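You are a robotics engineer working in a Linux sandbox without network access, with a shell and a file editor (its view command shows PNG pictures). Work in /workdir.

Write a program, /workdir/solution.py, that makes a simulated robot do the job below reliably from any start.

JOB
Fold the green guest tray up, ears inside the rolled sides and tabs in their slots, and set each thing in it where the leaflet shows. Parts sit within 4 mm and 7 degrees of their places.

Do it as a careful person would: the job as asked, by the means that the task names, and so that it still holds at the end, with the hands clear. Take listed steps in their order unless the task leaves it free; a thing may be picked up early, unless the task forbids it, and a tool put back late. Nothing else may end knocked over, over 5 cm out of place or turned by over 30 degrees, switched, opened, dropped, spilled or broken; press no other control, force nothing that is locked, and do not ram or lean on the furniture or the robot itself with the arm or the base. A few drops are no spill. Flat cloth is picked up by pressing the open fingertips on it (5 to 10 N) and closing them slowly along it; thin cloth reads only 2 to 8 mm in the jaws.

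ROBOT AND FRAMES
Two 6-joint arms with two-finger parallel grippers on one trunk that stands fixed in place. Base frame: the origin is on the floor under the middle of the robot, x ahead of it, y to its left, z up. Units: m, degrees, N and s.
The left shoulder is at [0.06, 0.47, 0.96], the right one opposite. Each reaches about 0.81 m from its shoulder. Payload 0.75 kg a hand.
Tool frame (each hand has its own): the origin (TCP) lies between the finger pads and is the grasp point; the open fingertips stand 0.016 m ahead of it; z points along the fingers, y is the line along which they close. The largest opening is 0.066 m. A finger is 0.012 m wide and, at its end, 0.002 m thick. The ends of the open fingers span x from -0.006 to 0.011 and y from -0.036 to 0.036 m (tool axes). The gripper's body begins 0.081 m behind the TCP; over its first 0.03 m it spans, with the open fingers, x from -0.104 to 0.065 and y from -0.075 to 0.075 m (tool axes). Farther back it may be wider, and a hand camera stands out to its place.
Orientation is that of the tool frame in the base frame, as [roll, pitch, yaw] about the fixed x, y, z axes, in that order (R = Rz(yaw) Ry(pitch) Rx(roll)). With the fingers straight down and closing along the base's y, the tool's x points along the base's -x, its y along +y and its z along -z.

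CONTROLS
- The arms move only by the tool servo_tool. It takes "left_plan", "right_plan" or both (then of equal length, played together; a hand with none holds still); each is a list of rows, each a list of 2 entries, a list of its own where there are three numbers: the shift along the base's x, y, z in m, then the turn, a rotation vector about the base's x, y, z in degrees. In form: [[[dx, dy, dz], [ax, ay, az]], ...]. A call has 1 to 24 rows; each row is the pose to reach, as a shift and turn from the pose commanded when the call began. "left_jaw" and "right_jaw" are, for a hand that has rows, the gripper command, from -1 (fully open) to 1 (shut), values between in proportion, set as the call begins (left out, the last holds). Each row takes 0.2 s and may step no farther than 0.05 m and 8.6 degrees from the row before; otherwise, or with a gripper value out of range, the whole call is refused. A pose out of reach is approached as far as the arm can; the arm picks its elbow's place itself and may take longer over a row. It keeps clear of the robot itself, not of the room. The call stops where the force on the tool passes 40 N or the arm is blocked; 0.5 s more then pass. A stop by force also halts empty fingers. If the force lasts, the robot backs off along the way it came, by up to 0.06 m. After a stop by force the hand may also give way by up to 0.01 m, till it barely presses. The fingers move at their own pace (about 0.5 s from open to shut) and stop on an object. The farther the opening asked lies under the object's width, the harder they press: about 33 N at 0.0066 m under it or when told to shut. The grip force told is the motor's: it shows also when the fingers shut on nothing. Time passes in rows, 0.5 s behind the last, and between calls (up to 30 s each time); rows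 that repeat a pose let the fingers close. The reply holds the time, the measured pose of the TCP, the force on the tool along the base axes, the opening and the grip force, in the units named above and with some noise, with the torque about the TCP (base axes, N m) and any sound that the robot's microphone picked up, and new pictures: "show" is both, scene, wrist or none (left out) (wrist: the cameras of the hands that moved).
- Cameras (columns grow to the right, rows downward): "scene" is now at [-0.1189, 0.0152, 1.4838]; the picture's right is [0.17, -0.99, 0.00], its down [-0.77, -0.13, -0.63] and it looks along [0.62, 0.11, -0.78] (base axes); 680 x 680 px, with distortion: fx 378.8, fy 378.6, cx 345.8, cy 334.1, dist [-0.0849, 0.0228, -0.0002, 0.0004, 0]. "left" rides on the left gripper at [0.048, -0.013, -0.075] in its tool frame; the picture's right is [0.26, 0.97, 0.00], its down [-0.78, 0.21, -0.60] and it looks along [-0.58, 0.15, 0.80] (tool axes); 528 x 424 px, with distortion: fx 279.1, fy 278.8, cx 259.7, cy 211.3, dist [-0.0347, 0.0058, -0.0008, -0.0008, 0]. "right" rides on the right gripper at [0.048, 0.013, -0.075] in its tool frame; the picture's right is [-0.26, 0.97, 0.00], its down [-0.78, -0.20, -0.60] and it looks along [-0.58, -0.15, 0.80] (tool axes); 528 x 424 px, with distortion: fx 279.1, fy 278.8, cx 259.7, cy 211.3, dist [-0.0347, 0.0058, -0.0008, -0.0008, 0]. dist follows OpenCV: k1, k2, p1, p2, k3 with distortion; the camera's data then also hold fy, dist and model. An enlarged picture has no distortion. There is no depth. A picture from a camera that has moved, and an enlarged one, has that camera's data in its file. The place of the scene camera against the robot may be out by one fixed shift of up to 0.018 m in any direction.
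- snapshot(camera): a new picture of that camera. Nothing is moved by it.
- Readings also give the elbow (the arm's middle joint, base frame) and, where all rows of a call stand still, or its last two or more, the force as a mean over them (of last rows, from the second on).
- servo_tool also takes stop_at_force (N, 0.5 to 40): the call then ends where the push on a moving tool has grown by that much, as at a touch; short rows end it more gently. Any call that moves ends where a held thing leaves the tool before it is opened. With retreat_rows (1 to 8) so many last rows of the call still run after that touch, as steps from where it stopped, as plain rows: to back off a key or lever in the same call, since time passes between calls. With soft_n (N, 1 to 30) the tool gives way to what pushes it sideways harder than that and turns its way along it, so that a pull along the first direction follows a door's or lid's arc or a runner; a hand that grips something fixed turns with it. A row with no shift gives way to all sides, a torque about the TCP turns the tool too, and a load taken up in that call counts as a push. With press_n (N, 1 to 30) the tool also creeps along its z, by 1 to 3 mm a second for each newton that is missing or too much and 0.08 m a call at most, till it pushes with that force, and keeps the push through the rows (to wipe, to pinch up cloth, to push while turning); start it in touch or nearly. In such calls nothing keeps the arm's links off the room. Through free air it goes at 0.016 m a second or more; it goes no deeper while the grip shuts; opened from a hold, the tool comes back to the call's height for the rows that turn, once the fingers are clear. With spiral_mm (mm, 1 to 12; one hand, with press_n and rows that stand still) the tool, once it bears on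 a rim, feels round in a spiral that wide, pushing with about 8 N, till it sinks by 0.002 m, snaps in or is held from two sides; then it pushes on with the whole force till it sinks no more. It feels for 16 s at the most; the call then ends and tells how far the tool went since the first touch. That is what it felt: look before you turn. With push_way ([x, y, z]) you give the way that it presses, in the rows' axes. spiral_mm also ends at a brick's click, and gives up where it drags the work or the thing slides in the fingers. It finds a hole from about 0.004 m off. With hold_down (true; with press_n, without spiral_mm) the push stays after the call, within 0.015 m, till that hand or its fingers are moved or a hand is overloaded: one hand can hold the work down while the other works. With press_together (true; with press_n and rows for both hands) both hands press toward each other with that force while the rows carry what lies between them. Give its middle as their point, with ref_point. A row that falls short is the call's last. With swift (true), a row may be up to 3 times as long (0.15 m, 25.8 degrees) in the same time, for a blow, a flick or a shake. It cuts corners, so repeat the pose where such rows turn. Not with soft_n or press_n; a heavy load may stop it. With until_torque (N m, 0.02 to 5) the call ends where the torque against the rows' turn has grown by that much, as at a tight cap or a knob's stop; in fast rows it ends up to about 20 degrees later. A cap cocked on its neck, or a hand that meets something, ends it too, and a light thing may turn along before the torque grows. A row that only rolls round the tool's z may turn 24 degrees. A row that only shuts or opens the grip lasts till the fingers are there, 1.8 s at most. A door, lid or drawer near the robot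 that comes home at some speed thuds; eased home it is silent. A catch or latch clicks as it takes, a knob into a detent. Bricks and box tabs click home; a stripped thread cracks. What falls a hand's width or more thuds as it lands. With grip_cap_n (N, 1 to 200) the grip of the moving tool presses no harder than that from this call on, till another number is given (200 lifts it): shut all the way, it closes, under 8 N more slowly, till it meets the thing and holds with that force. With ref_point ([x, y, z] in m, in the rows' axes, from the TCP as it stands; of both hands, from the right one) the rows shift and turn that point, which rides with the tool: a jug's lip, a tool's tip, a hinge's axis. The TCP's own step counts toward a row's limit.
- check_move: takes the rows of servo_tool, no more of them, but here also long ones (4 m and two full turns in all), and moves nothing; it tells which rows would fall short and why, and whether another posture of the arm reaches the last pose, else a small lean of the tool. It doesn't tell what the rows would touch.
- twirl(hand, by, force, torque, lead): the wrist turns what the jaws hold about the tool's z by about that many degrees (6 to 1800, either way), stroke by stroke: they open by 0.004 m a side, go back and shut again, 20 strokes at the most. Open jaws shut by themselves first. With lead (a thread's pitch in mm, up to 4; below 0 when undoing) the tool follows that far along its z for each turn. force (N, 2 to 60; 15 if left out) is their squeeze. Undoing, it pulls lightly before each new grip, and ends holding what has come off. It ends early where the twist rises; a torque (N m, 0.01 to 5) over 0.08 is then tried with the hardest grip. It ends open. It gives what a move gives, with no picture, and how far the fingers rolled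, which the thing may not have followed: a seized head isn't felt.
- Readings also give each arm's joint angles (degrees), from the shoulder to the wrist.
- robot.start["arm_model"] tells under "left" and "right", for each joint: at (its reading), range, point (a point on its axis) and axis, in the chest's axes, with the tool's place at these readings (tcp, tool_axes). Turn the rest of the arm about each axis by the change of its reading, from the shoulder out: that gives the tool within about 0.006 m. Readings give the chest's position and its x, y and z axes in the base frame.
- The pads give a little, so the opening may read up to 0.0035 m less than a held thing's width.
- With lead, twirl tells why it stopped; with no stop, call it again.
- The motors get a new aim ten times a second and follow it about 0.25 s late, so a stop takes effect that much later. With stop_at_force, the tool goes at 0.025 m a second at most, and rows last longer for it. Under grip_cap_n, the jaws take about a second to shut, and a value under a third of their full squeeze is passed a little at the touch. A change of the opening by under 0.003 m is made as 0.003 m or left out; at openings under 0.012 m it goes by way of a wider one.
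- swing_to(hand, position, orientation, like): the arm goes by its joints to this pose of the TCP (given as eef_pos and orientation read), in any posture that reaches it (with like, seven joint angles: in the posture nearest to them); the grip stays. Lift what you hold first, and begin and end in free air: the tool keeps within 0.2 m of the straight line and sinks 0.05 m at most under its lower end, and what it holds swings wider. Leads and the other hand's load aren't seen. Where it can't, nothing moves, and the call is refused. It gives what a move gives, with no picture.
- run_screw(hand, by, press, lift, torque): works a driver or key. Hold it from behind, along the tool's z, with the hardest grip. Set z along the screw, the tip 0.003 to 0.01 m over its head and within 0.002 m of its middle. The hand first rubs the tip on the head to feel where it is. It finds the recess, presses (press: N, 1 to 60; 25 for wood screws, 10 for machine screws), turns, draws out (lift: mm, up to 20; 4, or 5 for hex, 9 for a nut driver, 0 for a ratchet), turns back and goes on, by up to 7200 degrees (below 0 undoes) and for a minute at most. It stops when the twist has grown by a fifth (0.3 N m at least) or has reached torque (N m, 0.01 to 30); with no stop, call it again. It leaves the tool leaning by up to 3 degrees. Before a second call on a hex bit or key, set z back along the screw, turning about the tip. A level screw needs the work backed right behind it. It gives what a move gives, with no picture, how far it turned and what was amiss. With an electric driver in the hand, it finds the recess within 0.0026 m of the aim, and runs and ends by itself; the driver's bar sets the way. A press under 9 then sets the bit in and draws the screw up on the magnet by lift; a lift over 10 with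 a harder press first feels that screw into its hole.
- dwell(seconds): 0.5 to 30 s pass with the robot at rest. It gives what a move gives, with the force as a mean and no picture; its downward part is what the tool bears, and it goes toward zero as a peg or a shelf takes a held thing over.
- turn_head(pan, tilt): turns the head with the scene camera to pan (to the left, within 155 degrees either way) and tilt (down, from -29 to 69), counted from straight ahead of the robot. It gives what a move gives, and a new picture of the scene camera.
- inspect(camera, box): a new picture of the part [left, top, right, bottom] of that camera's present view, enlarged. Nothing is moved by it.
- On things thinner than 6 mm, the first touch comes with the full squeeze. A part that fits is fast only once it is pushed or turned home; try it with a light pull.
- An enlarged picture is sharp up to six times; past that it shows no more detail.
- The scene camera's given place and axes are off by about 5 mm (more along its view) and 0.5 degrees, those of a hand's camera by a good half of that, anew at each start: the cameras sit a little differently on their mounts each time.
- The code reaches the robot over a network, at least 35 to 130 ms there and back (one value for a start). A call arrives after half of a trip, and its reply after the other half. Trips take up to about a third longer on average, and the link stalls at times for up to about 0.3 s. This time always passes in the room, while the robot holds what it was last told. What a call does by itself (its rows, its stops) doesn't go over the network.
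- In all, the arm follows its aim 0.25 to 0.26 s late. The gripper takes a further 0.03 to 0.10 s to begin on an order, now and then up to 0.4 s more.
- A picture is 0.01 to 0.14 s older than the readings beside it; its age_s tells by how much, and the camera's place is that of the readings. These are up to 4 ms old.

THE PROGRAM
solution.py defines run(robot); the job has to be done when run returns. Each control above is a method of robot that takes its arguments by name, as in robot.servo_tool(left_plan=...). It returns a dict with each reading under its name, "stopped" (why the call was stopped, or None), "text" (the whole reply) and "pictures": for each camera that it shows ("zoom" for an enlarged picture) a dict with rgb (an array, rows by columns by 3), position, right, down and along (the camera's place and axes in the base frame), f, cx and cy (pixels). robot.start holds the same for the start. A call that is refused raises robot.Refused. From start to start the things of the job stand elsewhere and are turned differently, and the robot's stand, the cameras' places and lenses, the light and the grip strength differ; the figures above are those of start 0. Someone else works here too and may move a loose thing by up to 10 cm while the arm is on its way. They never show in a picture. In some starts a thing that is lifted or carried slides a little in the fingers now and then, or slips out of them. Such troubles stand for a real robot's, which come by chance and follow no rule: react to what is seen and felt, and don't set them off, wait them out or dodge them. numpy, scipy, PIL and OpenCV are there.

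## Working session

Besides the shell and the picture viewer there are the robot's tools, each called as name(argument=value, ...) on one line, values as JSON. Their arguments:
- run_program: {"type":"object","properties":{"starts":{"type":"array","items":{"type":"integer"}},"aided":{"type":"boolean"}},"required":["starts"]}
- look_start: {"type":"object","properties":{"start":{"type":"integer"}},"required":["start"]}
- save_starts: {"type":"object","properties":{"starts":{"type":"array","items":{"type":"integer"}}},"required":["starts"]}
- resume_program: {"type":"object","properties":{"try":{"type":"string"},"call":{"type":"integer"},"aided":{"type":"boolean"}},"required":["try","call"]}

Start 0 reads:
clock: 0.0
left_eef_pos: [0.4203, 0.28, 1.0379]
left_orientation: [179.6, -0.7, 179.8]
left_ft_force: [0.8, 0.1, 0.4]
left_ft_torque: [-0.02, 0.02, -0.04]
left_opening: 0.0661
left_grip_force: 0.1
left_joint angles: [27.8, 9.9, 0.0, 81.5, 0.0, 89.4, 27.5]
left_elbow: [0.1579, 0.4189, 1.2449]
right_eef_pos: [0.2788, -0.0724, 1.0679]
right_orientation: [-179.2, -0.5, -179.8]
right_ft_force: [0.2, 0.2, 0.1]
right_ft_torque: [0.02, -0.02, 0.01]
right_opening: 0.0661
right_grip_force: 0.1
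right_joint angles: [61.1, 20.6, 0.0, 60.3, 0.1, 100.1, 60.9]
right_elbow: [0.1379, -0.3289, 1.2199]
chest position: [0.0001, 0.0, 0.9599]
chest axes: [[1.0, -0.0004, 0.0], [0.0004, 1.0, 0.0], [0.0, 0.0, 1.0]]
head pan, tilt: [9.8, 51.2]
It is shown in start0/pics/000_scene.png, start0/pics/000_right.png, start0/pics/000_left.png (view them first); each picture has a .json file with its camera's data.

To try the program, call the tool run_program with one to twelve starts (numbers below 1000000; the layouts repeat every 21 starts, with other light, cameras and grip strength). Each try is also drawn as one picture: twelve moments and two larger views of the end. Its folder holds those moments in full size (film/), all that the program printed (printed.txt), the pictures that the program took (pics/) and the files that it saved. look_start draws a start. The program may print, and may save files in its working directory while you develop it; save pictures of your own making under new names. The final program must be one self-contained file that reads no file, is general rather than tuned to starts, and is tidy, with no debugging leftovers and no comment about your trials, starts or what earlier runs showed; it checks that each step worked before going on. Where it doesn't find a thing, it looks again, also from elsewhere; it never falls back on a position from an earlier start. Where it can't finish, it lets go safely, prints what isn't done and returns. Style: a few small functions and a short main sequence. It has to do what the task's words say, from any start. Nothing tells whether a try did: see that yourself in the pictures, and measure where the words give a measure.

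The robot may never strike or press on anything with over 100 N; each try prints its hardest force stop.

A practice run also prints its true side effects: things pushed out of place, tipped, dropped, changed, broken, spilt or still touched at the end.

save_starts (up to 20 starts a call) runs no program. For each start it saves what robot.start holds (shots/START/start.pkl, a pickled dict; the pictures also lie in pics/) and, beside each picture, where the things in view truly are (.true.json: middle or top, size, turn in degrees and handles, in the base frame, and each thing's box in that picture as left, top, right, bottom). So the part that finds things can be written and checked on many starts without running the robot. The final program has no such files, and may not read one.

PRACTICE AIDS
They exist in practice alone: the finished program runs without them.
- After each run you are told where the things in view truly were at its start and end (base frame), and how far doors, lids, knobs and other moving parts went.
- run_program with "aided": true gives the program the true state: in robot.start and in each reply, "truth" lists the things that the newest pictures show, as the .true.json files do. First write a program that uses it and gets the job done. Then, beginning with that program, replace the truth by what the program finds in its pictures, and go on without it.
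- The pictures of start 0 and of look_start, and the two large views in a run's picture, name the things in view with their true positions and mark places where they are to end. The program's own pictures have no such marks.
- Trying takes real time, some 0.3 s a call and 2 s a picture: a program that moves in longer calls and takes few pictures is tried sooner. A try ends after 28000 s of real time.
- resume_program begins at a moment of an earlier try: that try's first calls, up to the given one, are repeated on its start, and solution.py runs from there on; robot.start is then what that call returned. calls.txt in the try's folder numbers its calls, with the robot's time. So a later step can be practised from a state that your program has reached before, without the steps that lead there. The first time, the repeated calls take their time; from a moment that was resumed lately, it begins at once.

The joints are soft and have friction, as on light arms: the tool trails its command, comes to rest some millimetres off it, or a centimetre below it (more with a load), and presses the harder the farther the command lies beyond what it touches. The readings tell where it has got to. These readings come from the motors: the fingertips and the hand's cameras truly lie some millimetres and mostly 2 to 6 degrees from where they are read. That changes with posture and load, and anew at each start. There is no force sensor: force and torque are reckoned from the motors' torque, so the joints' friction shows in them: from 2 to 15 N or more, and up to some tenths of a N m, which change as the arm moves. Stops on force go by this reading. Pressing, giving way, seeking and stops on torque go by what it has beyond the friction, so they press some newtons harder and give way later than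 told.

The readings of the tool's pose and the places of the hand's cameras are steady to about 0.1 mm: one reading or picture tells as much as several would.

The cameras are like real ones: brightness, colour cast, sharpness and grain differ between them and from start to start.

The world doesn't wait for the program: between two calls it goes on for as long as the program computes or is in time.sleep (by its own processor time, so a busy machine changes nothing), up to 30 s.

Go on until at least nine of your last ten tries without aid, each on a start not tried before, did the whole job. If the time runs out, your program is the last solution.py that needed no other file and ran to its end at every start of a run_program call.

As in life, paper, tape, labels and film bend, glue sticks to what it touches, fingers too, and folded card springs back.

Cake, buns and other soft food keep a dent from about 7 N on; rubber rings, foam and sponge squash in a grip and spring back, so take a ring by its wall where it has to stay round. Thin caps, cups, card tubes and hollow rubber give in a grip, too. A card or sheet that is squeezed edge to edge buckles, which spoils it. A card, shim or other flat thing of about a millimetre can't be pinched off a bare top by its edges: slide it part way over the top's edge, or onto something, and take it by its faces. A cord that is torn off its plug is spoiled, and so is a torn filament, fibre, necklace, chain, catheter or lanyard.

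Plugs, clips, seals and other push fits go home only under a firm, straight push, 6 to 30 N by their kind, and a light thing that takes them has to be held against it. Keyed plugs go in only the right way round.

```bash
cd /workdir && ls -laR . | head -50 && cat start0/pics/*.json
```

```text
.:
total 16
drwxr-xr-x  4 agent agent 4096 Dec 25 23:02 .
drwxr-xr-x 22 root  root  4096 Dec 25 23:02 ..
drwxr-xr-x  2 agent agent 4096 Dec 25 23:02 pics
drwxr-xr-x  3 agent agent 4096 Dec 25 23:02 start0

./pics:
total 8
drwxr-xr-x 2 agent agent 4096 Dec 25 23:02 .
drwxr-xr-x 4 agent agent 4096 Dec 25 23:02 ..

./start0:
total 12
drwxr-xr-x 3 agent agent 4096 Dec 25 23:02 .
drwxr-xr-x 4 agent agent 4096 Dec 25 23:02 ..
drwxr-xr-x 2 agent agent 4096 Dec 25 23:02 pics

./start0/pics:
total 1468
drwxr-xr-x 2 agent agent   4096 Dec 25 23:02 .
drwxr-xr-x 3 agent agent   4096 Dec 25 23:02 ..
-rw-r--r-- 1 agent agent    278 Jan  1  1970 000_left.json
-rw-r--r-- 1 agent agent 369090 Jan  1  1970 000_left.png
-rw-r--r-- 1 agent agent    279 Jan  1  1970 000_right.json
-rw-r--r-- 1 agent agent 342494 Jan  1  1970 000_right.png
-rw-r--r-- 1 agent agent    277 Jan  1  1970 000_scene.json
-rw-r--r-- 1 agent agent 762229 Jan  1  1970 000_scene.png
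{"position": [0.3728, 0.2666, 1.1127], "right": [-0.2528, 0.9675, 0.0097], "down": [0.7838, 0.1989, 0.5884], "along": [0.5672, 0.1563, -0.8086], "f": 279.1, "cx": 259.7, "cy": 211.3, "fy": 278.8, "dist": [-0.0347, 0.0058, -0.0008, -0.0008, 0], "model": "radial", "age_s": 0.099}{"position": [0.2321, -0.0595, 1.143], "right": [0.2512, 0.9678, -0.0168], "down": [0.7821, -0.1927, 0.5925], "along": [0.5702, -0.162, -0.8054], "f": 279.1, "cx": 259.7, "cy": 211.3, "fy": 278.8, "dist": [-0.0347, 0.0058, -0.0008, -0.0008, 0], "model": "radial", "age_s": 0.102}{"position": [-0.1189, 0.0152, 1.4838], "right": [0.1698, -0.9855, 0.0], "down": [-0.7677, -0.1323, -0.627], "along": [0.6179, 0.1064, -0.7791], "f": 378.8, "cx": 345.8, "cy": 334.1, "fy": 378.6, "dist": [-0.0849, 0.0228, -0.0002, 0.0004, 0], "model": "radial", "age_s": 0.091}
```

View /workdir/start0/pics/000_scene.png

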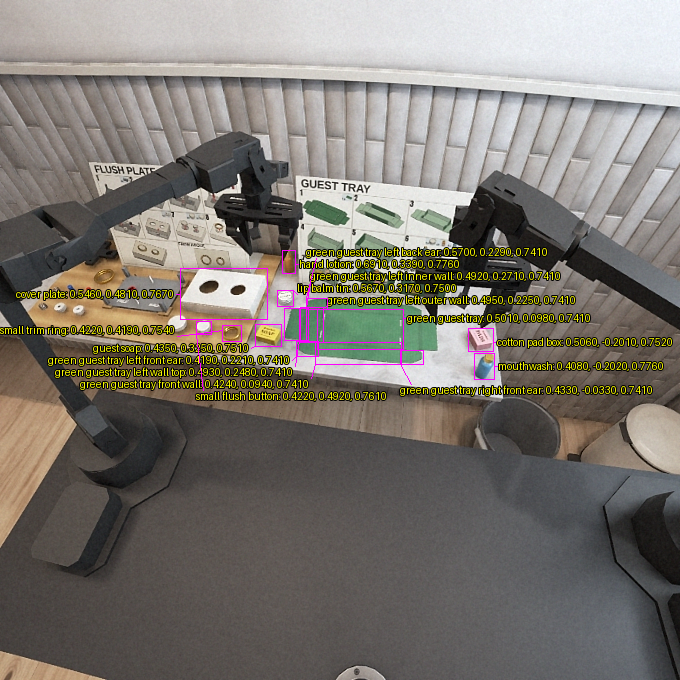

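View /workdir/start0/pics/000_right.png

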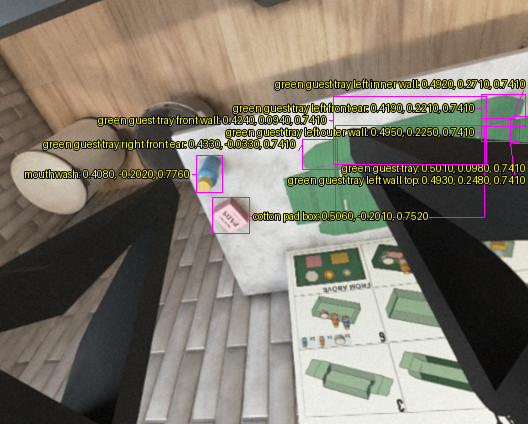

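View /workdir/start0/pics/000_left.png

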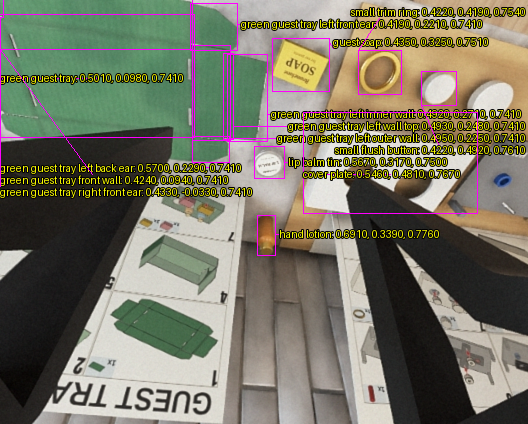

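save_starts(starts=[0,1,2,3,4,5,6,7,8,9,10,11,12,13,14,15,16,17,18,19])

```text
shots/0: start.pkl, pics/000_scene.true.json, pics/000_right.true.json, pics/000_left.true.json
shots/1: start.pkl, pics/000_scene.true.json, pics/000_right.true.json, pics/000_left.true.json
shots/2: start.pkl, pics/000_scene.true.json, pics/000_right.true.json, pics/000_left.true.json
shots/3: start.pkl, pics/000_scene.true.json, pics/000_right.true.json, pics/000_left.true.json
shots/4: start.pkl, pics/000_scene.true.json, pics/000_right.true.json, pics/000_left.true.json
shots/5: start.pkl, pics/000_scene.true.json, pics/000_right.true.json, pics/000_left.true.json
shots/6: start.pkl, pics/000_scene.true.json, pics/000_right.true.json, pics/000_left.true.json
shots/7: start.pkl, pics/000_scene.true.json, pics/000_right.true.json, pics/000_left.true.json
shots/8: start.pkl, pics/000_scene.true.json, pics/000_right.true.json, pics/000_left.true.json
shots/9: start.pkl, pics/000_scene.true.json, pics/000_right.true.json, pics/000_left.true.json
shots/10: start.pkl, pics/000_scene.true.json, pics/000_right.true.json, pics/000_left.true.json
shots/11: start.pkl, pics/000_scene.true.json, pics/000_right.true.json, pics/000_left.true.json
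shots/12: start.pkl, pics/000_scene.true.json, pics/000_right.true.json, pics/000_left.true.json
shots/13: start.pkl, pics/000_scene.true.json, pics/000_right.true.json, pics/000_left.true.json
shots/14: start.pkl, pics/000_scene.true.json, pics/000_right.true.json, pics/000_left.true.json
shots/15: start.pkl, pics/000_scene.true.json, pics/000_right.true.json, pics/000_left.true.json
shots/16: start.pkl, pics/000_scene.true.json, pics/000_right.true.json, pics/000_left.true.json
shots/17: start.pkl, pics/000_scene.true.json, pics/000_right.true.json, pics/000_left.true.json
shots/18: start.pkl, pics/000_scene.true.json, pics/000_right.true.json, pics/000_left.true.json
shots/19: start.pkl, pics/000_scene.true.json, pics/000_right.true.json, pics/000_left.true.json
```

look_start(start=1)

```text
clock: 0.0
left_eef_pos: [0.4153, 0.298, 1.0048]
left_orientation: [179.6, -0.8, 179.9]
left_ft_force: [-0.6, -0.7, -0.3]
left_ft_torque: [0.0, 0.0, -0.01]
left_opening: 0.0661
left_grip_force: 0.1
left_joint angles: [25.8, 8.1, 0.0, 90.3, 0.0, 82.5, 25.7]
left_elbow: [0.1509, 0.4261, 1.2489]
right_eef_pos: [0.3482, -0.0561, 1.02]
right_orientation: [-179.3, -0.6, -179.7]
right_ft_force: [0.6, 1.1, 1.1]
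right_ft_torque: [-0.02, 0.01, -0.01]
right_opening: 0.0661
right_grip_force: 0.0
right_joint angles: [55.1, 32.1, 0.0, 50.8, 0.1, 98.0, 54.7]
right_elbow: [0.18, -0.2981, 1.183]
chest position: [0.0, -0.0002, 0.9601]
chest axes: [[1.0, 0.0, 0.0], [0.0, 1.0, 0.0], [0.0, 0.0, 1.0]]
head pan, tilt: [15.6, 56.9]
pictures: runs/002_start1/pics/000_scene.png, runs/002_start1/pics/000_right.png, runs/002_start1/pics/000_left.png
```

```bash
cd /workdir && ls -R shots/0 runs; cat shots/0/pics/000_scene.true.json; echo; python3 -c "
import pickle
d=pickle.load(open('shots/0/start.pkl','rb'))
for k,v in d.items():
    if k!='pictures': print(k, v)
for k,v in d['pictures'].items():
    print(k,{a:(b.shape if a=='rgb' else b) for a,b in v.items()})
"; nproc; free -g; python3 -V; pip list 2>/dev/null
```

```text
runs:
002_start1

runs/002_start1:
pics

runs/002_start1/pics:
000_left.json
000_left.png
000_right.json
000_right.png
000_scene.json
000_scene.png

shots/0:
pics
start.pkl

shots/0/pics:
000_left.json
000_left.png
000_left.true.json
000_right.json
000_right.png
000_right.true.json
000_scene.json
000_scene.png
000_scene.true.json
{"time_s": 0.0, "things": [{"name": "green guest tray", "centre": [0.501, 0.098, 0.741], "size": [0.211, 0.112, 0.002], "yaw": -87.0, "tilt": 0, "foot_top_z": [0.74, 0.742], "box": [317, 309, 403, 349]}, {"name": "mouthwash", "centre": [0.408, -0.202, 0.776], "size": [0.031, 0.031, 0.072], "yaw": 123.0, "tilt": 0, "foot_top_z": [0.74, 0.812], "box": [474, 353, 494, 379]}, {"name": "hand lotion", "centre": [0.691, 0.339, 0.776], "size": [0.031, 0.031, 0.072], "yaw": 162.0, "tilt": 0, "foot_top_z": [0.74, 0.812], "box": [282, 250, 295, 273]}, {"name": "guest soap", "centre": [0.435, 0.325, 0.751], "size": [0.054, 0.038, 0.022], "yaw": -99.0, "tilt":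 0, "foot_top_z": [0.74, 0.762], "box": [255, 324, 281, 346]}, {"name": "cotton pad box", "centre": [0.506, -0.201, 0.752], "size": [0.05, 0.042, 0.024], "yaw": -158.0, "tilt": 0, "foot_top_z": [0.74, 0.764], "box": [468, 328, 493, 351]}, {"name": "lip balm tin", "centre": [0.567, 0.317, 0.75], "size": [0.043, 0.043, 0.02], "yaw": -67.0, "tilt": 0, "foot_top_z": [0.74, 0.76], "box": [277, 290, 293, 306]}, {"name": "green guest tray left front ear", "centre": [0.419, 0.221, 0.741], "handles": [[0.422, 0.241, 0.741]], "moves": "turns", "axis": [1.0, 0.05, 0.0], "pivot": [0.418, 0.197, 0.741], "now": -0.0, "shut_open": [90.0, 0.0], "box": [296, 341, 318, 356]}, {"name": "green guest tray left inner wall", "centre": [0.492, 0.271, 0.741], "handles": [[0.491, 0.284, 0.741]], "moves": "turns", "axis": [1.0, 0.05, 0.0], "pivot": [0.493, 0.25, 0.741], "now": -0.0, "shut_open": [90.0, 0.0], "box": [284, 308, 306, 340]}, {"name": "green guest tray left wall top", "centre": [0.493, 0.248, 0.741], "moves": "turns", "axis": [1.0, 0.05, 0.0], "pivot": [0.494, 0.245, 0.741], "now": -0.0, "shut_open": [90.0, 0.0], "box": [299, 308, 308, 340]}, {"name": "green guest tray left outer wall", "centre": [0.495, 0.225, 0.741], "moves": "turns", "axis": [1.0, 0.05, 0.0], "pivot": [0.496, 0.203, 0.741], "now": 0.0, "shut_open": [90.0, 0.0], "box": [300, 307, 323, 342]}, {"name": "small trim ring", "centre": [0.422, 0.419, 0.754], "size": [0.046, 0.046, 0.011], "yaw": -90.0, "tilt": 0, "foot_top_z": [0.749, 0.76], "box": [222, 325, 241, 341]}, {"name": "green guest tray left back ear", "centre": [0.57, 0.229, 0.741], "handles": [[0.565, 0.249, 0.741]], "moves": "turns", "axis": [1.0, 0.05, 0.0], "pivot": [0.573, 0.205, 0.741], "now": 0.0, "shut_open": [90.0, 0.0], "box": [306, 298, 327, 309]}, {"name":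 "green guest tray front wall", "centre": [0.424, 0.094, 0.741], "moves": "turns", "axis": [-0.05, 1.0, 0.0], "pivot": [0.445, 0.095, 0.741], "now": -0.0, "shut_open": [90.0, 0.0], "box": [315, 342, 401, 364]}, {"name": "small flush button", "centre": [0.422, 0.492, 0.761], "size": [0.034, 0.034, 0.024], "yaw": -90.0, "tilt": 0, "foot_top_z": [0.749, 0.773], "box": [196, 321, 211, 334]}, {"name": "cover plate", "centre": [0.546, 0.481, 0.767], "size": [0.196, 0.13, 0.037], "yaw": -90.0, "tilt": 0, "foot_top_z": [0.749, 0.786], "box": [180, 268, 267, 319]}, {"name": "green guest tray right front ear", "centre": [0.433, -0.033, 0.741], "handles": [[0.438, -0.053, 0.741]], "moves": "turns", "axis": [-1.0, -0.05, 0.0], "pivot": [0.429, -0.01, 0.741], "now": 0.0, "shut_open": [90.0, 0.0], "box": [400, 350, 423, 364]}]}
stopped None
text clock: 0.0
left_eef_pos: [0.4203, 0.28, 1.0379]
left_orientation: [179.6, -0.7, 179.8]
left_ft_force: [0.8, 0.1, 0.4]
left_ft_torque: [-0.02, 0.02, -0.04]
left_opening: 0.0661
left_grip_force: 0.1
left_joint angles: [27.8, 9.9, 0.0, 81.5, 0.0, 89.4, 27.5]
left_elbow: [0.1579, 0.4189, 1.2449]
right_eef_pos: [0.2788, -0.0724, 1.0679]
right_orientation: [-179.2, -0.5, -179.8]
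right_ft_force: [0.2, 0.2, 0.1]
right_ft_torque: [0.02, -0.02, 0.01]
right_opening: 0.0661
right_grip_force: 0.1
right_joint angles: [61.1, 20.6, 0.0, 60.3, 0.1, 100.1, 60.9]
right_elbow: [0.1379, -0.3289, 1.2199]
chest position: [0.0001, 0.0, 0.9599]
chest axes: [[1.0, -0.0004, 0.0], [0.0004, 1.0, 0.0], [0.0, 0.0, 1.0]]
head pan, tilt: [9.8, 51.2]
clock 0.0
left_eef_pos [0.4203, 0.28, 1.0379]
left_orientation [179.6, -0.7, 179.8]
left_ft_force [0.8, 0.1, 0.4]
left_ft_torque [-0.02, 0.02, -0.04]
left_opening 0.0661
left_grip_force 0.1
left_joint angles [27.8, 9.9, 0.0, 81.5, 0.0, 89.4, 27.5]
left_elbow [0.1579, 0.4189, 1.2449]
right_eef_pos [0.2788, -0.0724, 1.0679]
right_orientation [-179.2, -0.5, -179.8]
right_ft_force [0.2, 0.2, 0.1]
right_ft_torque [0.02, -0.02, 0.01]
right_opening 0.0661
right_grip_force 0.1
right_joint angles [61.1, 20.6, 0.0, 60.3, 0.1, 100.1, 60.9]
right_elbow [0.1379, -0.3289, 1.2199]
chest position [0.0001, 0.0, 0.9599]
chest axes [[1.0, -0.0004, 0.0], [0.0004, 1.0, 0.0], [0.0, 0.0, 1.0]]
head pan, tilt [9.8, 51.2]
arm_model {'left': {'at': [27.78, 9.9, 0.0, 81.53, -0.01, 89.41, 27.54], 'range': [[-175.0, 175.0], [-104.0, 70.0], [0.0, 0.0], [2.0, 178.0], [-175.0, 175.0], [-105.0, 126.0], [-175.0, 175.0]], 'point': [[0.06, 0.47, -0.048], [0.06, 0.47, 0.0], [0.06, 0.47, 0.0], [0.1575, 0.4186, 0.2853], [0.3344, 0.3254, 0.2803], [0.4229, 0.2788, 0.2778], [0.4215, 0.2796, 0.1731]], 'axis': [[0.0, 0.0, -1.0], [0.4661, 0.8847, 0.0], [0.0, 0.0, 0.0], [0.4661, 0.8847, 0.0], [-0.8845, 0.4659, 0.0249], [0.4661, 0.8847, 0.0002], [0.0128, -0.007, 0.9999]], 'slides': [False, False, False, False, False, False, False], 'tcp': [0.4204, 0.2802, 0.0781], 'tool_axes': [[-0.9999, 0.0033, 0.012], [0.0034, 1.0, 0.0069], [-0.012, 0.007, -0.9999]]}, 'right': {'at': [61.15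, 20.56, 0.0, 60.31, 0.06, 100.12, 60.85], 'range': [[-175.0, 175.0], [-104.0, 70.0], [0.0, 0.0], [2.0, 178.0], [-175.0, 175.0], [-105.0, 126.0], [-175.0, 175.0]], 'point': [[0.06, -0.47, -0.0481], [0.06, -0.47, 0.0], [0.06, -0.47, 0.0], [0.1377, -0.3289, 0.26], [0.233, -0.156, 0.2918], [0.2807, -0.0695, 0.3076], [0.2797, -0.071, 0.2029]], 'axis': [[0.0, 0.0, 1.0], [-0.8759, 0.4826, 0.0], [0.0, 0.0, 0.0], [-0.8759, 0.4826, 0.0], [0.4765, 0.8647, 0.1588], [-0.8759, 0.4824, 0.001], [-0.0091, -0.0145, -0.9999]], 'slides': [False, False, False, False, False, False, False], 'tcp': [0.2789, -0.0724, 0.1079], 'tool_axes': [[-1.0, -0.0045, 0.0084], [-0.0046, 0.9999, -0.0145], [-0.0083, -0.0145, -0.9999]]}}
scene {'position': array([-0.1189,  0.0152,  1.4838]), 'right': array([ 0.1698, -0.9855,  0.    ]), 'down': array([-0.7677, -0.1323, -0.627 ]), 'along': array([ 0.6179,  0.1064, -0.7791]), 'f': 378.8, 'cx': 345.8, 'cy': 334.1, 'fy': 378.6, 'dist': array([-0.0849,  0.0228, -0.0002,  0.0004,  0.    ]), 'model': 'radial', 'age_s': 0.091, 'rgb': (680, 680, 3)}
right {'position': array([ 0.2321, -0.0595,  1.143 ]), 'right': array([ 0.2512,  0.9678, -0.0168]), 'down': array([ 0.7821, -0.1927,  0.5925]), 'along': array([ 0.5702, -0.162 , -0.8054]), 'f': 279.1, 'cx': 259.7, 'cy': 211.3, 'fy': 278.8, 'dist': array([-0.0347,  0.0058, -0.0008, -0.0008,  0.    ]), 'model': 'radial', 'age_s': 0.102, 'rgb': (424, 528, 3)}
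left {'position': array([0.3728, 0.2666, 1.1127]), 'right': array([-0.2528,  0.9675,  0.0097]), 'down': array([0.7838, 0.1989, 0.5884]), 'along': array([ 0.5672,  0.1563, -0.8086]), 'f': 279.1, 'cx': 259.7, 'cy': 211.3, 'fy': 278.8, 'dist': array([-0.0347,  0.0058, -0.0008, -0.0008,  0.    ]), 'model': 'radial', 'age_s': 0.099, 'rgb': (424, 528, 3)}
2
               total        used        free      shared  buff/cache   available
Mem:               3           0           3           0           0           3
Swap:              0           0           0
Python 3.13.15
```

View /workdir/runs/002_start1/pics/000_scene.png

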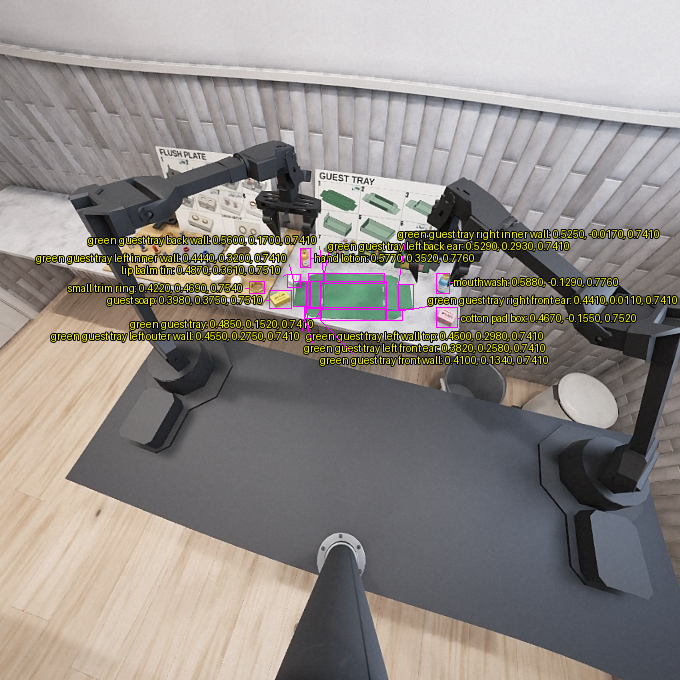

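```bash
cd /workdir && cat > summ.py <<'E'
import json,glob,pickle,numpy as np
for s in range(20):
    T={}
    for f in glob.glob(f'shots/{s}/pics/*.true.json'):
        for t in json.load(open(f))['things']: T[t['name']]=t
    d=pickle.load(open(f'shots/{s}/start.pkl','rb'))
    p=d['pictures']['scene']
    print('==',s,'scene',p['position'],p['f'],p['rgb'].shape,d['head pan, tilt'], 'L',d['pictures']['left']['f'],d['pictures']['left']['rgb'].shape)
    for n,t in sorted(T.items()):
        if 'moves' in t: continue
        print('   ',n,t['centre'],t.get('size'),t.get('yaw'),t.get('foot_top_z'))
E
python3 summ.py
```

```text
== 0 scene [-0.1189  0.0152  1.4838] 378.8 (680, 680, 3) [9.8, 51.2] L 279.1 (424, 528, 3)
    cotton pad box [0.506, -0.201, 0.752] [0.05, 0.042, 0.024] -158.0 [0.74, 0.764]
    cover plate [0.546, 0.481, 0.767] [0.196, 0.13, 0.037] -90.0 [0.749, 0.786]
    green guest tray [0.501, 0.098, 0.741] [0.211, 0.112, 0.002] -87.0 [0.74, 0.742]
    guest soap [0.435, 0.325, 0.751] [0.054, 0.038, 0.022] -99.0 [0.74, 0.762]
    hand lotion [0.691, 0.339, 0.776] [0.031, 0.031, 0.072] 162.0 [0.74, 0.812]
    lip balm tin [0.567, 0.317, 0.75] [0.043, 0.043, 0.02] -67.0 [0.74, 0.76]
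    mouthwash [0.408, -0.202, 0.776] [0.031, 0.031, 0.072] 123.0 [0.74, 0.812]
    small flush button [0.422, 0.492, 0.761] [0.034, 0.034, 0.024] -90.0 [0.749, 0.773]
    small trim ring [0.422, 0.419, 0.754] [0.046, 0.046, 0.011] -90.0 [0.749, 0.76]
== 1 scene [-0.1282  0.022   1.4752] 294.3 (680, 680, 3) [15.6, 56.9] L 279.1 (424, 528, 3)
    cotton pad box [0.467, -0.155, 0.752] [0.05, 0.042, 0.024] -108.0 [0.74, 0.764]
    green guest tray [0.485, 0.152, 0.741] [0.211, 0.112, 0.002] -77.0 [0.74, 0.742]
    guest soap [0.398, 0.375, 0.751] [0.054, 0.038, 0.022] 139.0 [0.74, 0.762]
    hand lotion [0.577, 0.352, 0.776] [0.031, 0.031, 0.072] -33.0 [0.74, 0.812]
    lip balm tin [0.487, 0.361, 0.751] [0.043, 0.043, 0.02] -159.0 [0.739, 0.763]
    mouthwash [0.588, -0.129, 0.776] [0.031, 0.031, 0.072] -104.0 [0.74, 0.812]
    small trim ring [0.422, 0.469, 0.754] [0.046, 0.046, 0.011] -90.0 [0.749, 0.76]
== 2 scene [-0.127   0.008   1.4737] 316.1 (680, 680, 3) [5.7, 58.0] L 279.1 (424, 528, 3)
    cotton pad box [0.477, -0.285, 0.752] [0.05, 0.042, 0.024] 148.0 [0.74, 0.764]
    green guest tray [0.465, -0.042, 0.741] [0.211, 0.112, 0.002] -83.0 [0.74, 0.742]
    guest soap [0.426, 0.232, 0.751] [0.054, 0.038, 0.022] 4.0 [0.74, 0.762]
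    hand lotion [0.568, 0.231, 0.776] [0.031, 0.031, 0.072] -153.0 [0.74, 0.812]
    lip balm tin [0.505, 0.22, 0.75] [0.043, 0.043, 0.02] -16.0 [0.74, 0.76]
    mouthwash [0.572, -0.307, 0.776] [0.031, 0.031, 0.072] 107.0 [0.74, 0.812]
== 3 scene [-0.1294  0.0132  1.4722] 336.5 (680, 680, 3) [9.6, 59.1] L 279.1 (424, 528, 3)
    cotton pad box [0.636, -0.182, 0.752] [0.05, 0.042, 0.024] 111.0 [0.74, 0.764]
    green guest tray [0.468, 0.07, 0.741] [0.211, 0.112, 0.002] -94.0 [0.74, 0.742]
    guest soap [0.435, 0.32, 0.751] [0.054, 0.038, 0.022] -90.0 [0.74, 0.762]
    hand lotion [0.38, 0.304, 0.776] [0.031, 0.031, 0.072] -148.0 [0.74, 0.812]
    lip balm tin [0.547, 0.316, 0.75] [0.043, 0.043, 0.02] -134.0 [0.74, 0.76]
    mouthwash [0.406, -0.169, 0.776] [0.031, 0.031, 0.072] -83.0 [0.74, 0.812]
== 4 scene [-0.1103  0.0195  1.4973] 366.0 (680, 680, 3) [11.4, 42.9] L 279.1 (424, 528, 3)
    cotton pad box [0.382, -0.145, 0.752] [0.05, 0.042, 0.024] -36.0 [0.74, 0.764]
    cover plate [0.496, 0.531, 0.767] [0.196, 0.13, 0.037] -90.0 [0.749, 0.786]
    green guest tray [0.442, 0.091, 0.741] [0.211, 0.112, 0.002] -104.0 [0.74, 0.742]
    guest soap [0.356, 0.34, 0.751] [0.054, 0.038, 0.022] -107.0 [0.74, 0.762]
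    hand lotion [0.62, 0.346, 0.776] [0.031, 0.031, 0.072] 85.0 [0.74, 0.812]
    lip balm tin [0.473, 0.372, 0.75] [0.043, 0.043, 0.02] -105.0 [0.74, 0.76]
    mouthwash [0.473, -0.148, 0.776] [0.031, 0.031, 0.072] -122.0 [0.74, 0.812]
    small trim ring [0.372, 0.469, 0.754] [0.046, 0.046, 0.011] -90.0 [0.749, 0.76]
== 5 scene [-0.121  -0.0171  1.4816] 345.0 (680, 680, 3) [-11.3, 52.6] L 279.1 (424, 528, 3)
    cotton pad box [0.395, -0.269, 0.752] [0.05, 0.042, 0.024] -104.0 [0.74, 0.764]
    green guest tray [0.437, -0.02, 0.741] [0.211, 0.112, 0.002] -96.0 [0.74, 0.742]
    guest soap [0.354, 0.185, 0.751] [0.054, 0.038, 0.022] 102.0 [0.74, 0.762]
    hand lotion [0.592, 0.191, 0.776] [0.031, 0.031, 0.072] -15.0 [0.74, 0.812]
    lip balm tin [0.437, 0.229, 0.75] [0.043, 0.043, 0.02] -98.0 [0.74, 0.76]
    mouthwash [0.483, -0.284, 0.776] [0.031, 0.031, 0.072] -2.0 [0.74, 0.812]
== 6 scene [-0.1152 -0.0148  1.4886] 364.0 (680, 680, 3) [-9.1, 48.2] L 279.1 (424, 528, 3)
    cotton pad box [0.313, -0.269, 0.752] [0.05, 0.042, 0.024] 47.0 [0.74, 0.764]
    green guest tray [0.401, -0.031, 0.741] [0.211, 0.112, 0.002] -100.0 [0.74, 0.742]
    guest soap [0.332, 0.22, 0.751] [0.054, 0.038, 0.022] -89.0 [0.74, 0.762]
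    guest tray leaflet [0.592, -0.045, 0.888] [0.42, 0.115, 0.296] -90.0 [0.74, 1.036]
    hand lotion [0.544, 0.204, 0.776] [0.031, 0.031, 0.072] 80.0 [0.74, 0.812]
    lip balm tin [0.272, 0.233, 0.75] [0.043, 0.043, 0.02] 176.0 [0.74, 0.76]
    mouthwash [0.418, -0.287, 0.776] [0.031, 0.031, 0.072] 80.0 [0.74, 0.812]
== 7 scene [-0.1081 -0.0259  1.5039] 296.0 (680, 680, 3) [-14.7, 39.2] L 279.1 (424, 528, 3)
    cotton pad box [0.453, -0.351, 0.752] [0.05, 0.042, 0.024] 129.0 [0.74, 0.764]
    green guest tray [0.452, -0.073, 0.741] [0.211, 0.112, 0.002] -106.0 [0.74, 0.742]
    guest soap [0.445, 0.155, 0.751] [0.054, 0.038, 0.022] 37.0 [0.74, 0.762]
    guest tray leaflet [0.677, -0.1, 0.888] [0.42, 0.115, 0.296] -92.0 [0.74, 1.036]
    hand lotion [0.639, 0.179, 0.776] [0.031, 0.031, 0.072] 81.0 [0.74, 0.812]
    lip balm tin [0.541, 0.172, 0.75] [0.043, 0.043, 0.02] -62.0 [0.74, 0.76]
    mouthwash [0.544, -0.305, 0.776] [0.031, 0.031, 0.072] -22.0 [0.74, 0.812]
== 8 scene [-1.207e-01 -1.400e-03  1.480e+00] 352.9 (680, 680, 3) [-1.0, 53.6] L 279.1 (424, 528, 3)
    cotton pad box [0.369, -0.282, 0.752] [0.05, 0.042, 0.024] 68.0 [0.74, 0.764]
    green guest tray [0.411, -0.006, 0.741] [0.211, 0.112, 0.002] -105.0 [0.74, 0.742]
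    guest soap [0.387, 0.229, 0.751] [0.054, 0.038, 0.022] -102.0 [0.74, 0.762]
    hand lotion [0.625, 0.231, 0.776] [0.031, 0.031, 0.072] -54.0 [0.74, 0.812]
    lip balm tin [0.47, 0.21, 0.75] [0.043, 0.043, 0.02] -83.0 [0.74, 0.76]
    mouthwash [0.481, -0.293, 0.776] [0.031, 0.031, 0.072] -102.0 [0.74, 0.812]
== 9 scene [-0.1212  0.003   1.4795] 295.0 (680, 680, 3) [2.0, 54.0] L 279.1 (424, 528, 3)
    cotton pad box [0.412, -0.194, 0.752] [0.05, 0.042, 0.024] 180.0 [0.74, 0.764]
    cover plate [0.496, 0.481, 0.767] [0.196, 0.13, 0.037] -90.0 [0.749, 0.786]
    green guest tray [0.44, 0.057, 0.741] [0.211, 0.112, 0.002] -100.0 [0.74, 0.742]
    guest soap [0.619, 0.327, 0.751] [0.054, 0.038, 0.022] -55.0 [0.74, 0.762]
    guest tray leaflet [0.632, 0.055, 0.888] [0.42, 0.115, 0.296] -90.0 [0.74, 1.036]
    hand lotion [0.402, 0.296, 0.776] [0.031, 0.031, 0.072] 113.0 [0.74, 0.812]
    lip balm tin [0.515, 0.322, 0.75] [0.043, 0.043, 0.02] -91.0 [0.74, 0.76]
    mouthwash [0.344, -0.151, 0.776] [0.031, 0.031, 0.072] -65.0 [0.74, 0.812]
    small flush button [0.372, 0.492, 0.761] [0.034, 0.034, 0.024] -90.0 [0.749, 0.773]
    small trim ring [0.372, 0.419, 0.754] [0.046, 0.046, 0.011] -90.0 [0.749, 0.76]
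== 10 scene [-0.1142  0.0019  1.4883] 388.9 (680, 680, 3) [1.2, 48.4] L 279.1 (424, 528, 3)
    cotton pad box [0.427, -0.216, 0.752] [0.05, 0.042, 0.024] 108.0 [0.74, 0.764]
    green guest tray [0.485, 0.009, 0.741] [0.211, 0.112, 0.002] -66.0 [0.74, 0.742]
    guest soap [0.623, 0.284, 0.751] [0.054, 0.038, 0.022] 167.0 [0.74, 0.762]
    hand lotion [0.71, 0.264, 0.776] [0.031, 0.031, 0.072] -88.0 [0.74, 0.812]
    lip balm tin [0.548, 0.26, 0.75] [0.043, 0.043, 0.02] -78.0 [0.74, 0.76]
    mouthwash [0.537, -0.22, 0.776] [0.031, 0.031, 0.072] 176.0 [0.74, 0.812]
    small trim ring [0.422, 0.369, 0.754] [0.046, 0.046, 0.011] -90.0 [0.749, 0.76]
== 11 scene [-0.1312  0.002   1.4695] 296.6 (680, 680, 3) [1.4, 61.1] L 279.1 (424, 528, 3)
    cotton pad box [0.311, -0.146, 0.752] [0.05, 0.042, 0.024] 128.0 [0.74, 0.764]
    green guest tray [0.39, 0.067, 0.741] [0.211, 0.112, 0.002] -80.0 [0.74, 0.742]
    guest soap [0.344, 0.371, 0.751] [0.054, 0.038, 0.022] 20.0 [0.74, 0.762]
    guest tray leaflet [0.577, 0.096, 0.888] [0.42, 0.115, 0.296] -88.0 [0.74, 1.036]
    hand lotion [0.563, 0.372, 0.776] [0.031, 0.031, 0.072] -59.0 [0.74, 0.812]
    lip balm tin [0.476, 0.365, 0.75] [0.043, 0.043, 0.02] -70.0 [0.74, 0.76]
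    mouthwash [0.413, -0.161, 0.776] [0.031, 0.031, 0.072] 72.0 [0.74, 0.812]
== 12 scene [-0.1207  0.0143  1.4814] 349.4 (680, 680, 3) [9.4, 52.7] L 279.1 (424, 528, 3)
    back plate [0.522, 0.665, 0.769] [0.188, 0.122, 0.041] -90.0 [0.749, 0.79]
    cotton pad box [0.398, -0.233, 0.752] [0.05, 0.042, 0.024] 81.0 [0.74, 0.764]
    flush plate board [0.552, 0.655, 0.749] [0.66, 0.38, 0.019] -90.0 [0.74, 0.759]
    green guest tray [0.506, 0.007, 0.741] [0.211, 0.112, 0.002] -107.0 [0.74, 0.742]
    guest soap [0.43, 0.268, 0.751] [0.054, 0.038, 0.022] 90.0 [0.74, 0.762]
    hand lotion [0.576, 0.253, 0.776] [0.031, 0.031, 0.072] 131.0 [0.74, 0.812]
    large flush button [0.422, 0.515, 0.761] [0.046, 0.046, 0.024] -90.0 [0.749, 0.773]
    lip balm tin [0.508, 0.265, 0.75] [0.043, 0.043, 0.02] 153.0 [0.74, 0.76]
    mouthwash [0.478, -0.241, 0.776] [0.031, 0.031, 0.072] -27.0 [0.74, 0.812]
    small flush button [0.422, 0.442, 0.761] [0.034, 0.034, 0.024] -90.0 [0.749, 0.773]
== 13 scene [-0.11    0.0126  1.4959] 306.8 (680, 680, 3) [7.4, 43.8] L 279.1 (424, 528, 3)
    cotton pad box [0.346, -0.195, 0.752] [0.05, 0.042, 0.024] -174.0 [0.74, 0.764]
    green guest tray [0.446, 0.026, 0.741] [0.211, 0.112, 0.002] 92.0 [0.74, 0.742]
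    guest soap [0.378, 0.306, 0.751] [0.054, 0.038, 0.022] -73.0 [0.74, 0.762]
    hand lotion [0.634, 0.318, 0.776] [0.031, 0.031, 0.072] -48.0 [0.74, 0.812]
    lip balm tin [0.456, 0.304, 0.75] [0.043, 0.043, 0.02] -111.0 [0.74, 0.76]
    mouthwash [0.43, -0.191, 0.776] [0.031, 0.031, 0.072] -98.0 [0.74, 0.812]
== 14 scene [-0.1243 -0.0089  1.4765] 366.4 (680, 680, 3) [-6.2, 56.0] L 279.1 (424, 528, 3)
    cotton pad box [0.414, -0.302, 0.752] [0.05, 0.042, 0.024] 88.0 [0.74, 0.764]
    green guest tray [0.479, -0.08, 0.741] [0.211, 0.112, 0.002] -108.0 [0.74, 0.742]
    guest soap [0.441, 0.215, 0.751] [0.054, 0.038, 0.022] 58.0 [0.74, 0.762]
    hand lotion [0.614, 0.209, 0.776] [0.031, 0.031, 0.072] -52.0 [0.74, 0.812]
    lip balm tin [0.53, 0.195, 0.75] [0.043, 0.043, 0.02] -156.0 [0.74, 0.76]
    mouthwash [0.558, -0.302, 0.776] [0.031, 0.031, 0.072] 148.0 [0.74, 0.812]
    small trim ring [0.422, 0.319, 0.754] [0.046, 0.046, 0.011] -90.0 [0.749, 0.76]
== 15 scene [-0.1249 -0.0072  1.4757] 308.9 (680, 680, 3) [-5.1, 56.5] L 279.1 (424, 528, 3)
    cotton pad box [0.362, -0.292, 0.752] [0.05, 0.042, 0.024] 79.0 [0.74, 0.764]
    green guest tray [0.431, -0.068, 0.741] [0.211, 0.112, 0.002] -96.0 [0.74, 0.742]
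    guest soap [0.389, 0.218, 0.751] [0.054, 0.038, 0.022] -105.0 [0.74, 0.762]
    guest tray leaflet [0.635, -0.031, 0.888] [0.42, 0.115, 0.296] -92.0 [0.74, 1.036]
    hand lotion [0.468, 0.239, 0.776] [0.031, 0.031, 0.072] 24.0 [0.74, 0.812]
    lip balm tin [0.608, 0.232, 0.75] [0.043, 0.043, 0.02] -20.0 [0.74, 0.76]
    mouthwash [0.639, -0.29, 0.776] [0.031, 0.031, 0.072] 143.0 [0.74, 0.812]
== 16 scene [-0.1343  0.0038  1.4668] 317.2 (680, 680, 3) [3.0, 63.1] L 279.1 (424, 528, 3)
    cotton pad box [0.399, -0.19, 0.752] [0.05, 0.042, 0.024] -119.0 [0.74, 0.764]
    green guest tray [0.455, 0.051, 0.741] [0.211, 0.112, 0.002] -109.0 [0.74, 0.742]
    guest soap [0.359, 0.245, 0.751] [0.054, 0.038, 0.022] -87.0 [0.74, 0.762]
    guest tray leaflet [0.641, -0.001, 0.888] [0.42, 0.115, 0.296] -90.0 [0.74, 1.036]
    hand lotion [0.5, 0.283, 0.776] [0.031, 0.031, 0.072] 15.0 [0.74, 0.812]
    lip balm tin [0.565, 0.28, 0.75] [0.043, 0.043, 0.02] 87.0 [0.74, 0.76]
    mouthwash [0.572, -0.256, 0.776] [0.031, 0.031, 0.072] 169.0 [0.74, 0.812]
== 17 scene [-0.1268  0.0113  1.4742] 375.0 (680, 680, 3) [8.0, 57.6] L 279.1 (424, 528, 3)
    cotton pad box [0.364, -0.118, 0.752] [0.05, 0.042, 0.024] 36.0 [0.74, 0.764]
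    cover plate [0.496, 0.531, 0.767] [0.196, 0.13, 0.037] -90.0 [0.749, 0.786]
    green guest tray [0.443, 0.068, 0.741] [0.211, 0.112, 0.002] -79.0 [0.74, 0.742]
    guest soap [0.349, 0.332, 0.751] [0.054, 0.038, 0.022] -75.0 [0.74, 0.762]
    guest tray leaflet [0.632, 0.109, 0.888] [0.42, 0.115, 0.296] -92.0 [0.74, 1.036]
    hand lotion [0.495, 0.374, 0.776] [0.031, 0.031, 0.072] -94.0 [0.74, 0.812]
    lip balm tin [0.629, 0.378, 0.75] [0.043, 0.043, 0.02] -101.0 [0.74, 0.76]
    mouthwash [0.552, -0.153, 0.776] [0.031, 0.031, 0.072] -178.0 [0.74, 0.812]
    small flush button [0.372, 0.542, 0.761] [0.034, 0.034, 0.024] -90.0 [0.749, 0.773]
    small trim ring [0.372, 0.469, 0.754] [0.046, 0.046, 0.011] -90.0 [0.749, 0.76]
== 18 scene [-0.1096  0.0033  1.4952] 328.7 (680, 680, 3) [1.9, 44.1] L 279.1 (424, 528, 3)
    cotton pad box [0.632, -0.303, 0.752] [0.05, 0.042, 0.024] 19.0 [0.74, 0.764]
    green guest tray [0.481, -0.022, 0.741] [0.211, 0.112, 0.002] -91.0 [0.74, 0.742]
    guest soap [0.552, 0.215, 0.751] [0.054, 0.038, 0.022] -70.0 [0.74, 0.762]
    hand lotion [0.375, 0.244, 0.776] [0.031, 0.031, 0.072] 14.0 [0.74, 0.812]
    lip balm tin [0.653, 0.235, 0.75] [0.043, 0.043, 0.02] 98.0 [0.74, 0.76]
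    mouthwash [0.465, -0.301, 0.776] [0.031, 0.031, 0.072] -108.0 [0.74, 0.812]
    small trim ring [0.422, 0.319, 0.754] [0.046, 0.046, 0.011] -90.0 [0.749, 0.76]
== 19 scene [-0.1224 -0.022   1.4814] 385.1 (680, 680, 3) [-14.6, 52.7] L 279.1 (424, 528, 3)
    cotton pad box [0.43, -0.36, 0.752] [0.05, 0.042, 0.024] 4.0 [0.74, 0.764]
    green guest tray [0.448, -0.127, 0.741] [0.211, 0.112, 0.002] -87.0 [0.74, 0.742]
    guest soap [0.356, 0.156, 0.751] [0.054, 0.038, 0.022] 94.0 [0.74, 0.762]
    guest tray leaflet [0.632, -0.089, 0.888] [0.42, 0.115, 0.296] -91.0 [0.74, 1.036]
    hand lotion [0.636, 0.172, 0.776] [0.031, 0.031, 0.072] -46.0 [0.74, 0.812]
    lip balm tin [0.46, 0.163, 0.75] [0.043, 0.043, 0.02] 5.0 [0.74, 0.76]
    mouthwash [0.637, -0.348, 0.776] [0.031, 0.031, 0.072] -114.0 [0.74, 0.812]
```

```bash
cd /workdir && python3 -c "
import pickle,cv2,numpy as np
ims=[]
for s in range(12):
    d=pickle.load(open(f'shots/{s}/start.pkl','rb'))
    im=d['pictures']['scene']['rgb']
    ims.append(cv2.resize(im,(500,500),interpolation=cv2.INTER_AREA))
M=np.vstack([np.hstack(ims[i*4:i*4+4]) for i in range(3)])
cv2.imwrite('pics/m.png',M[:,:,::-1])
"
```

```text
(no output)
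```

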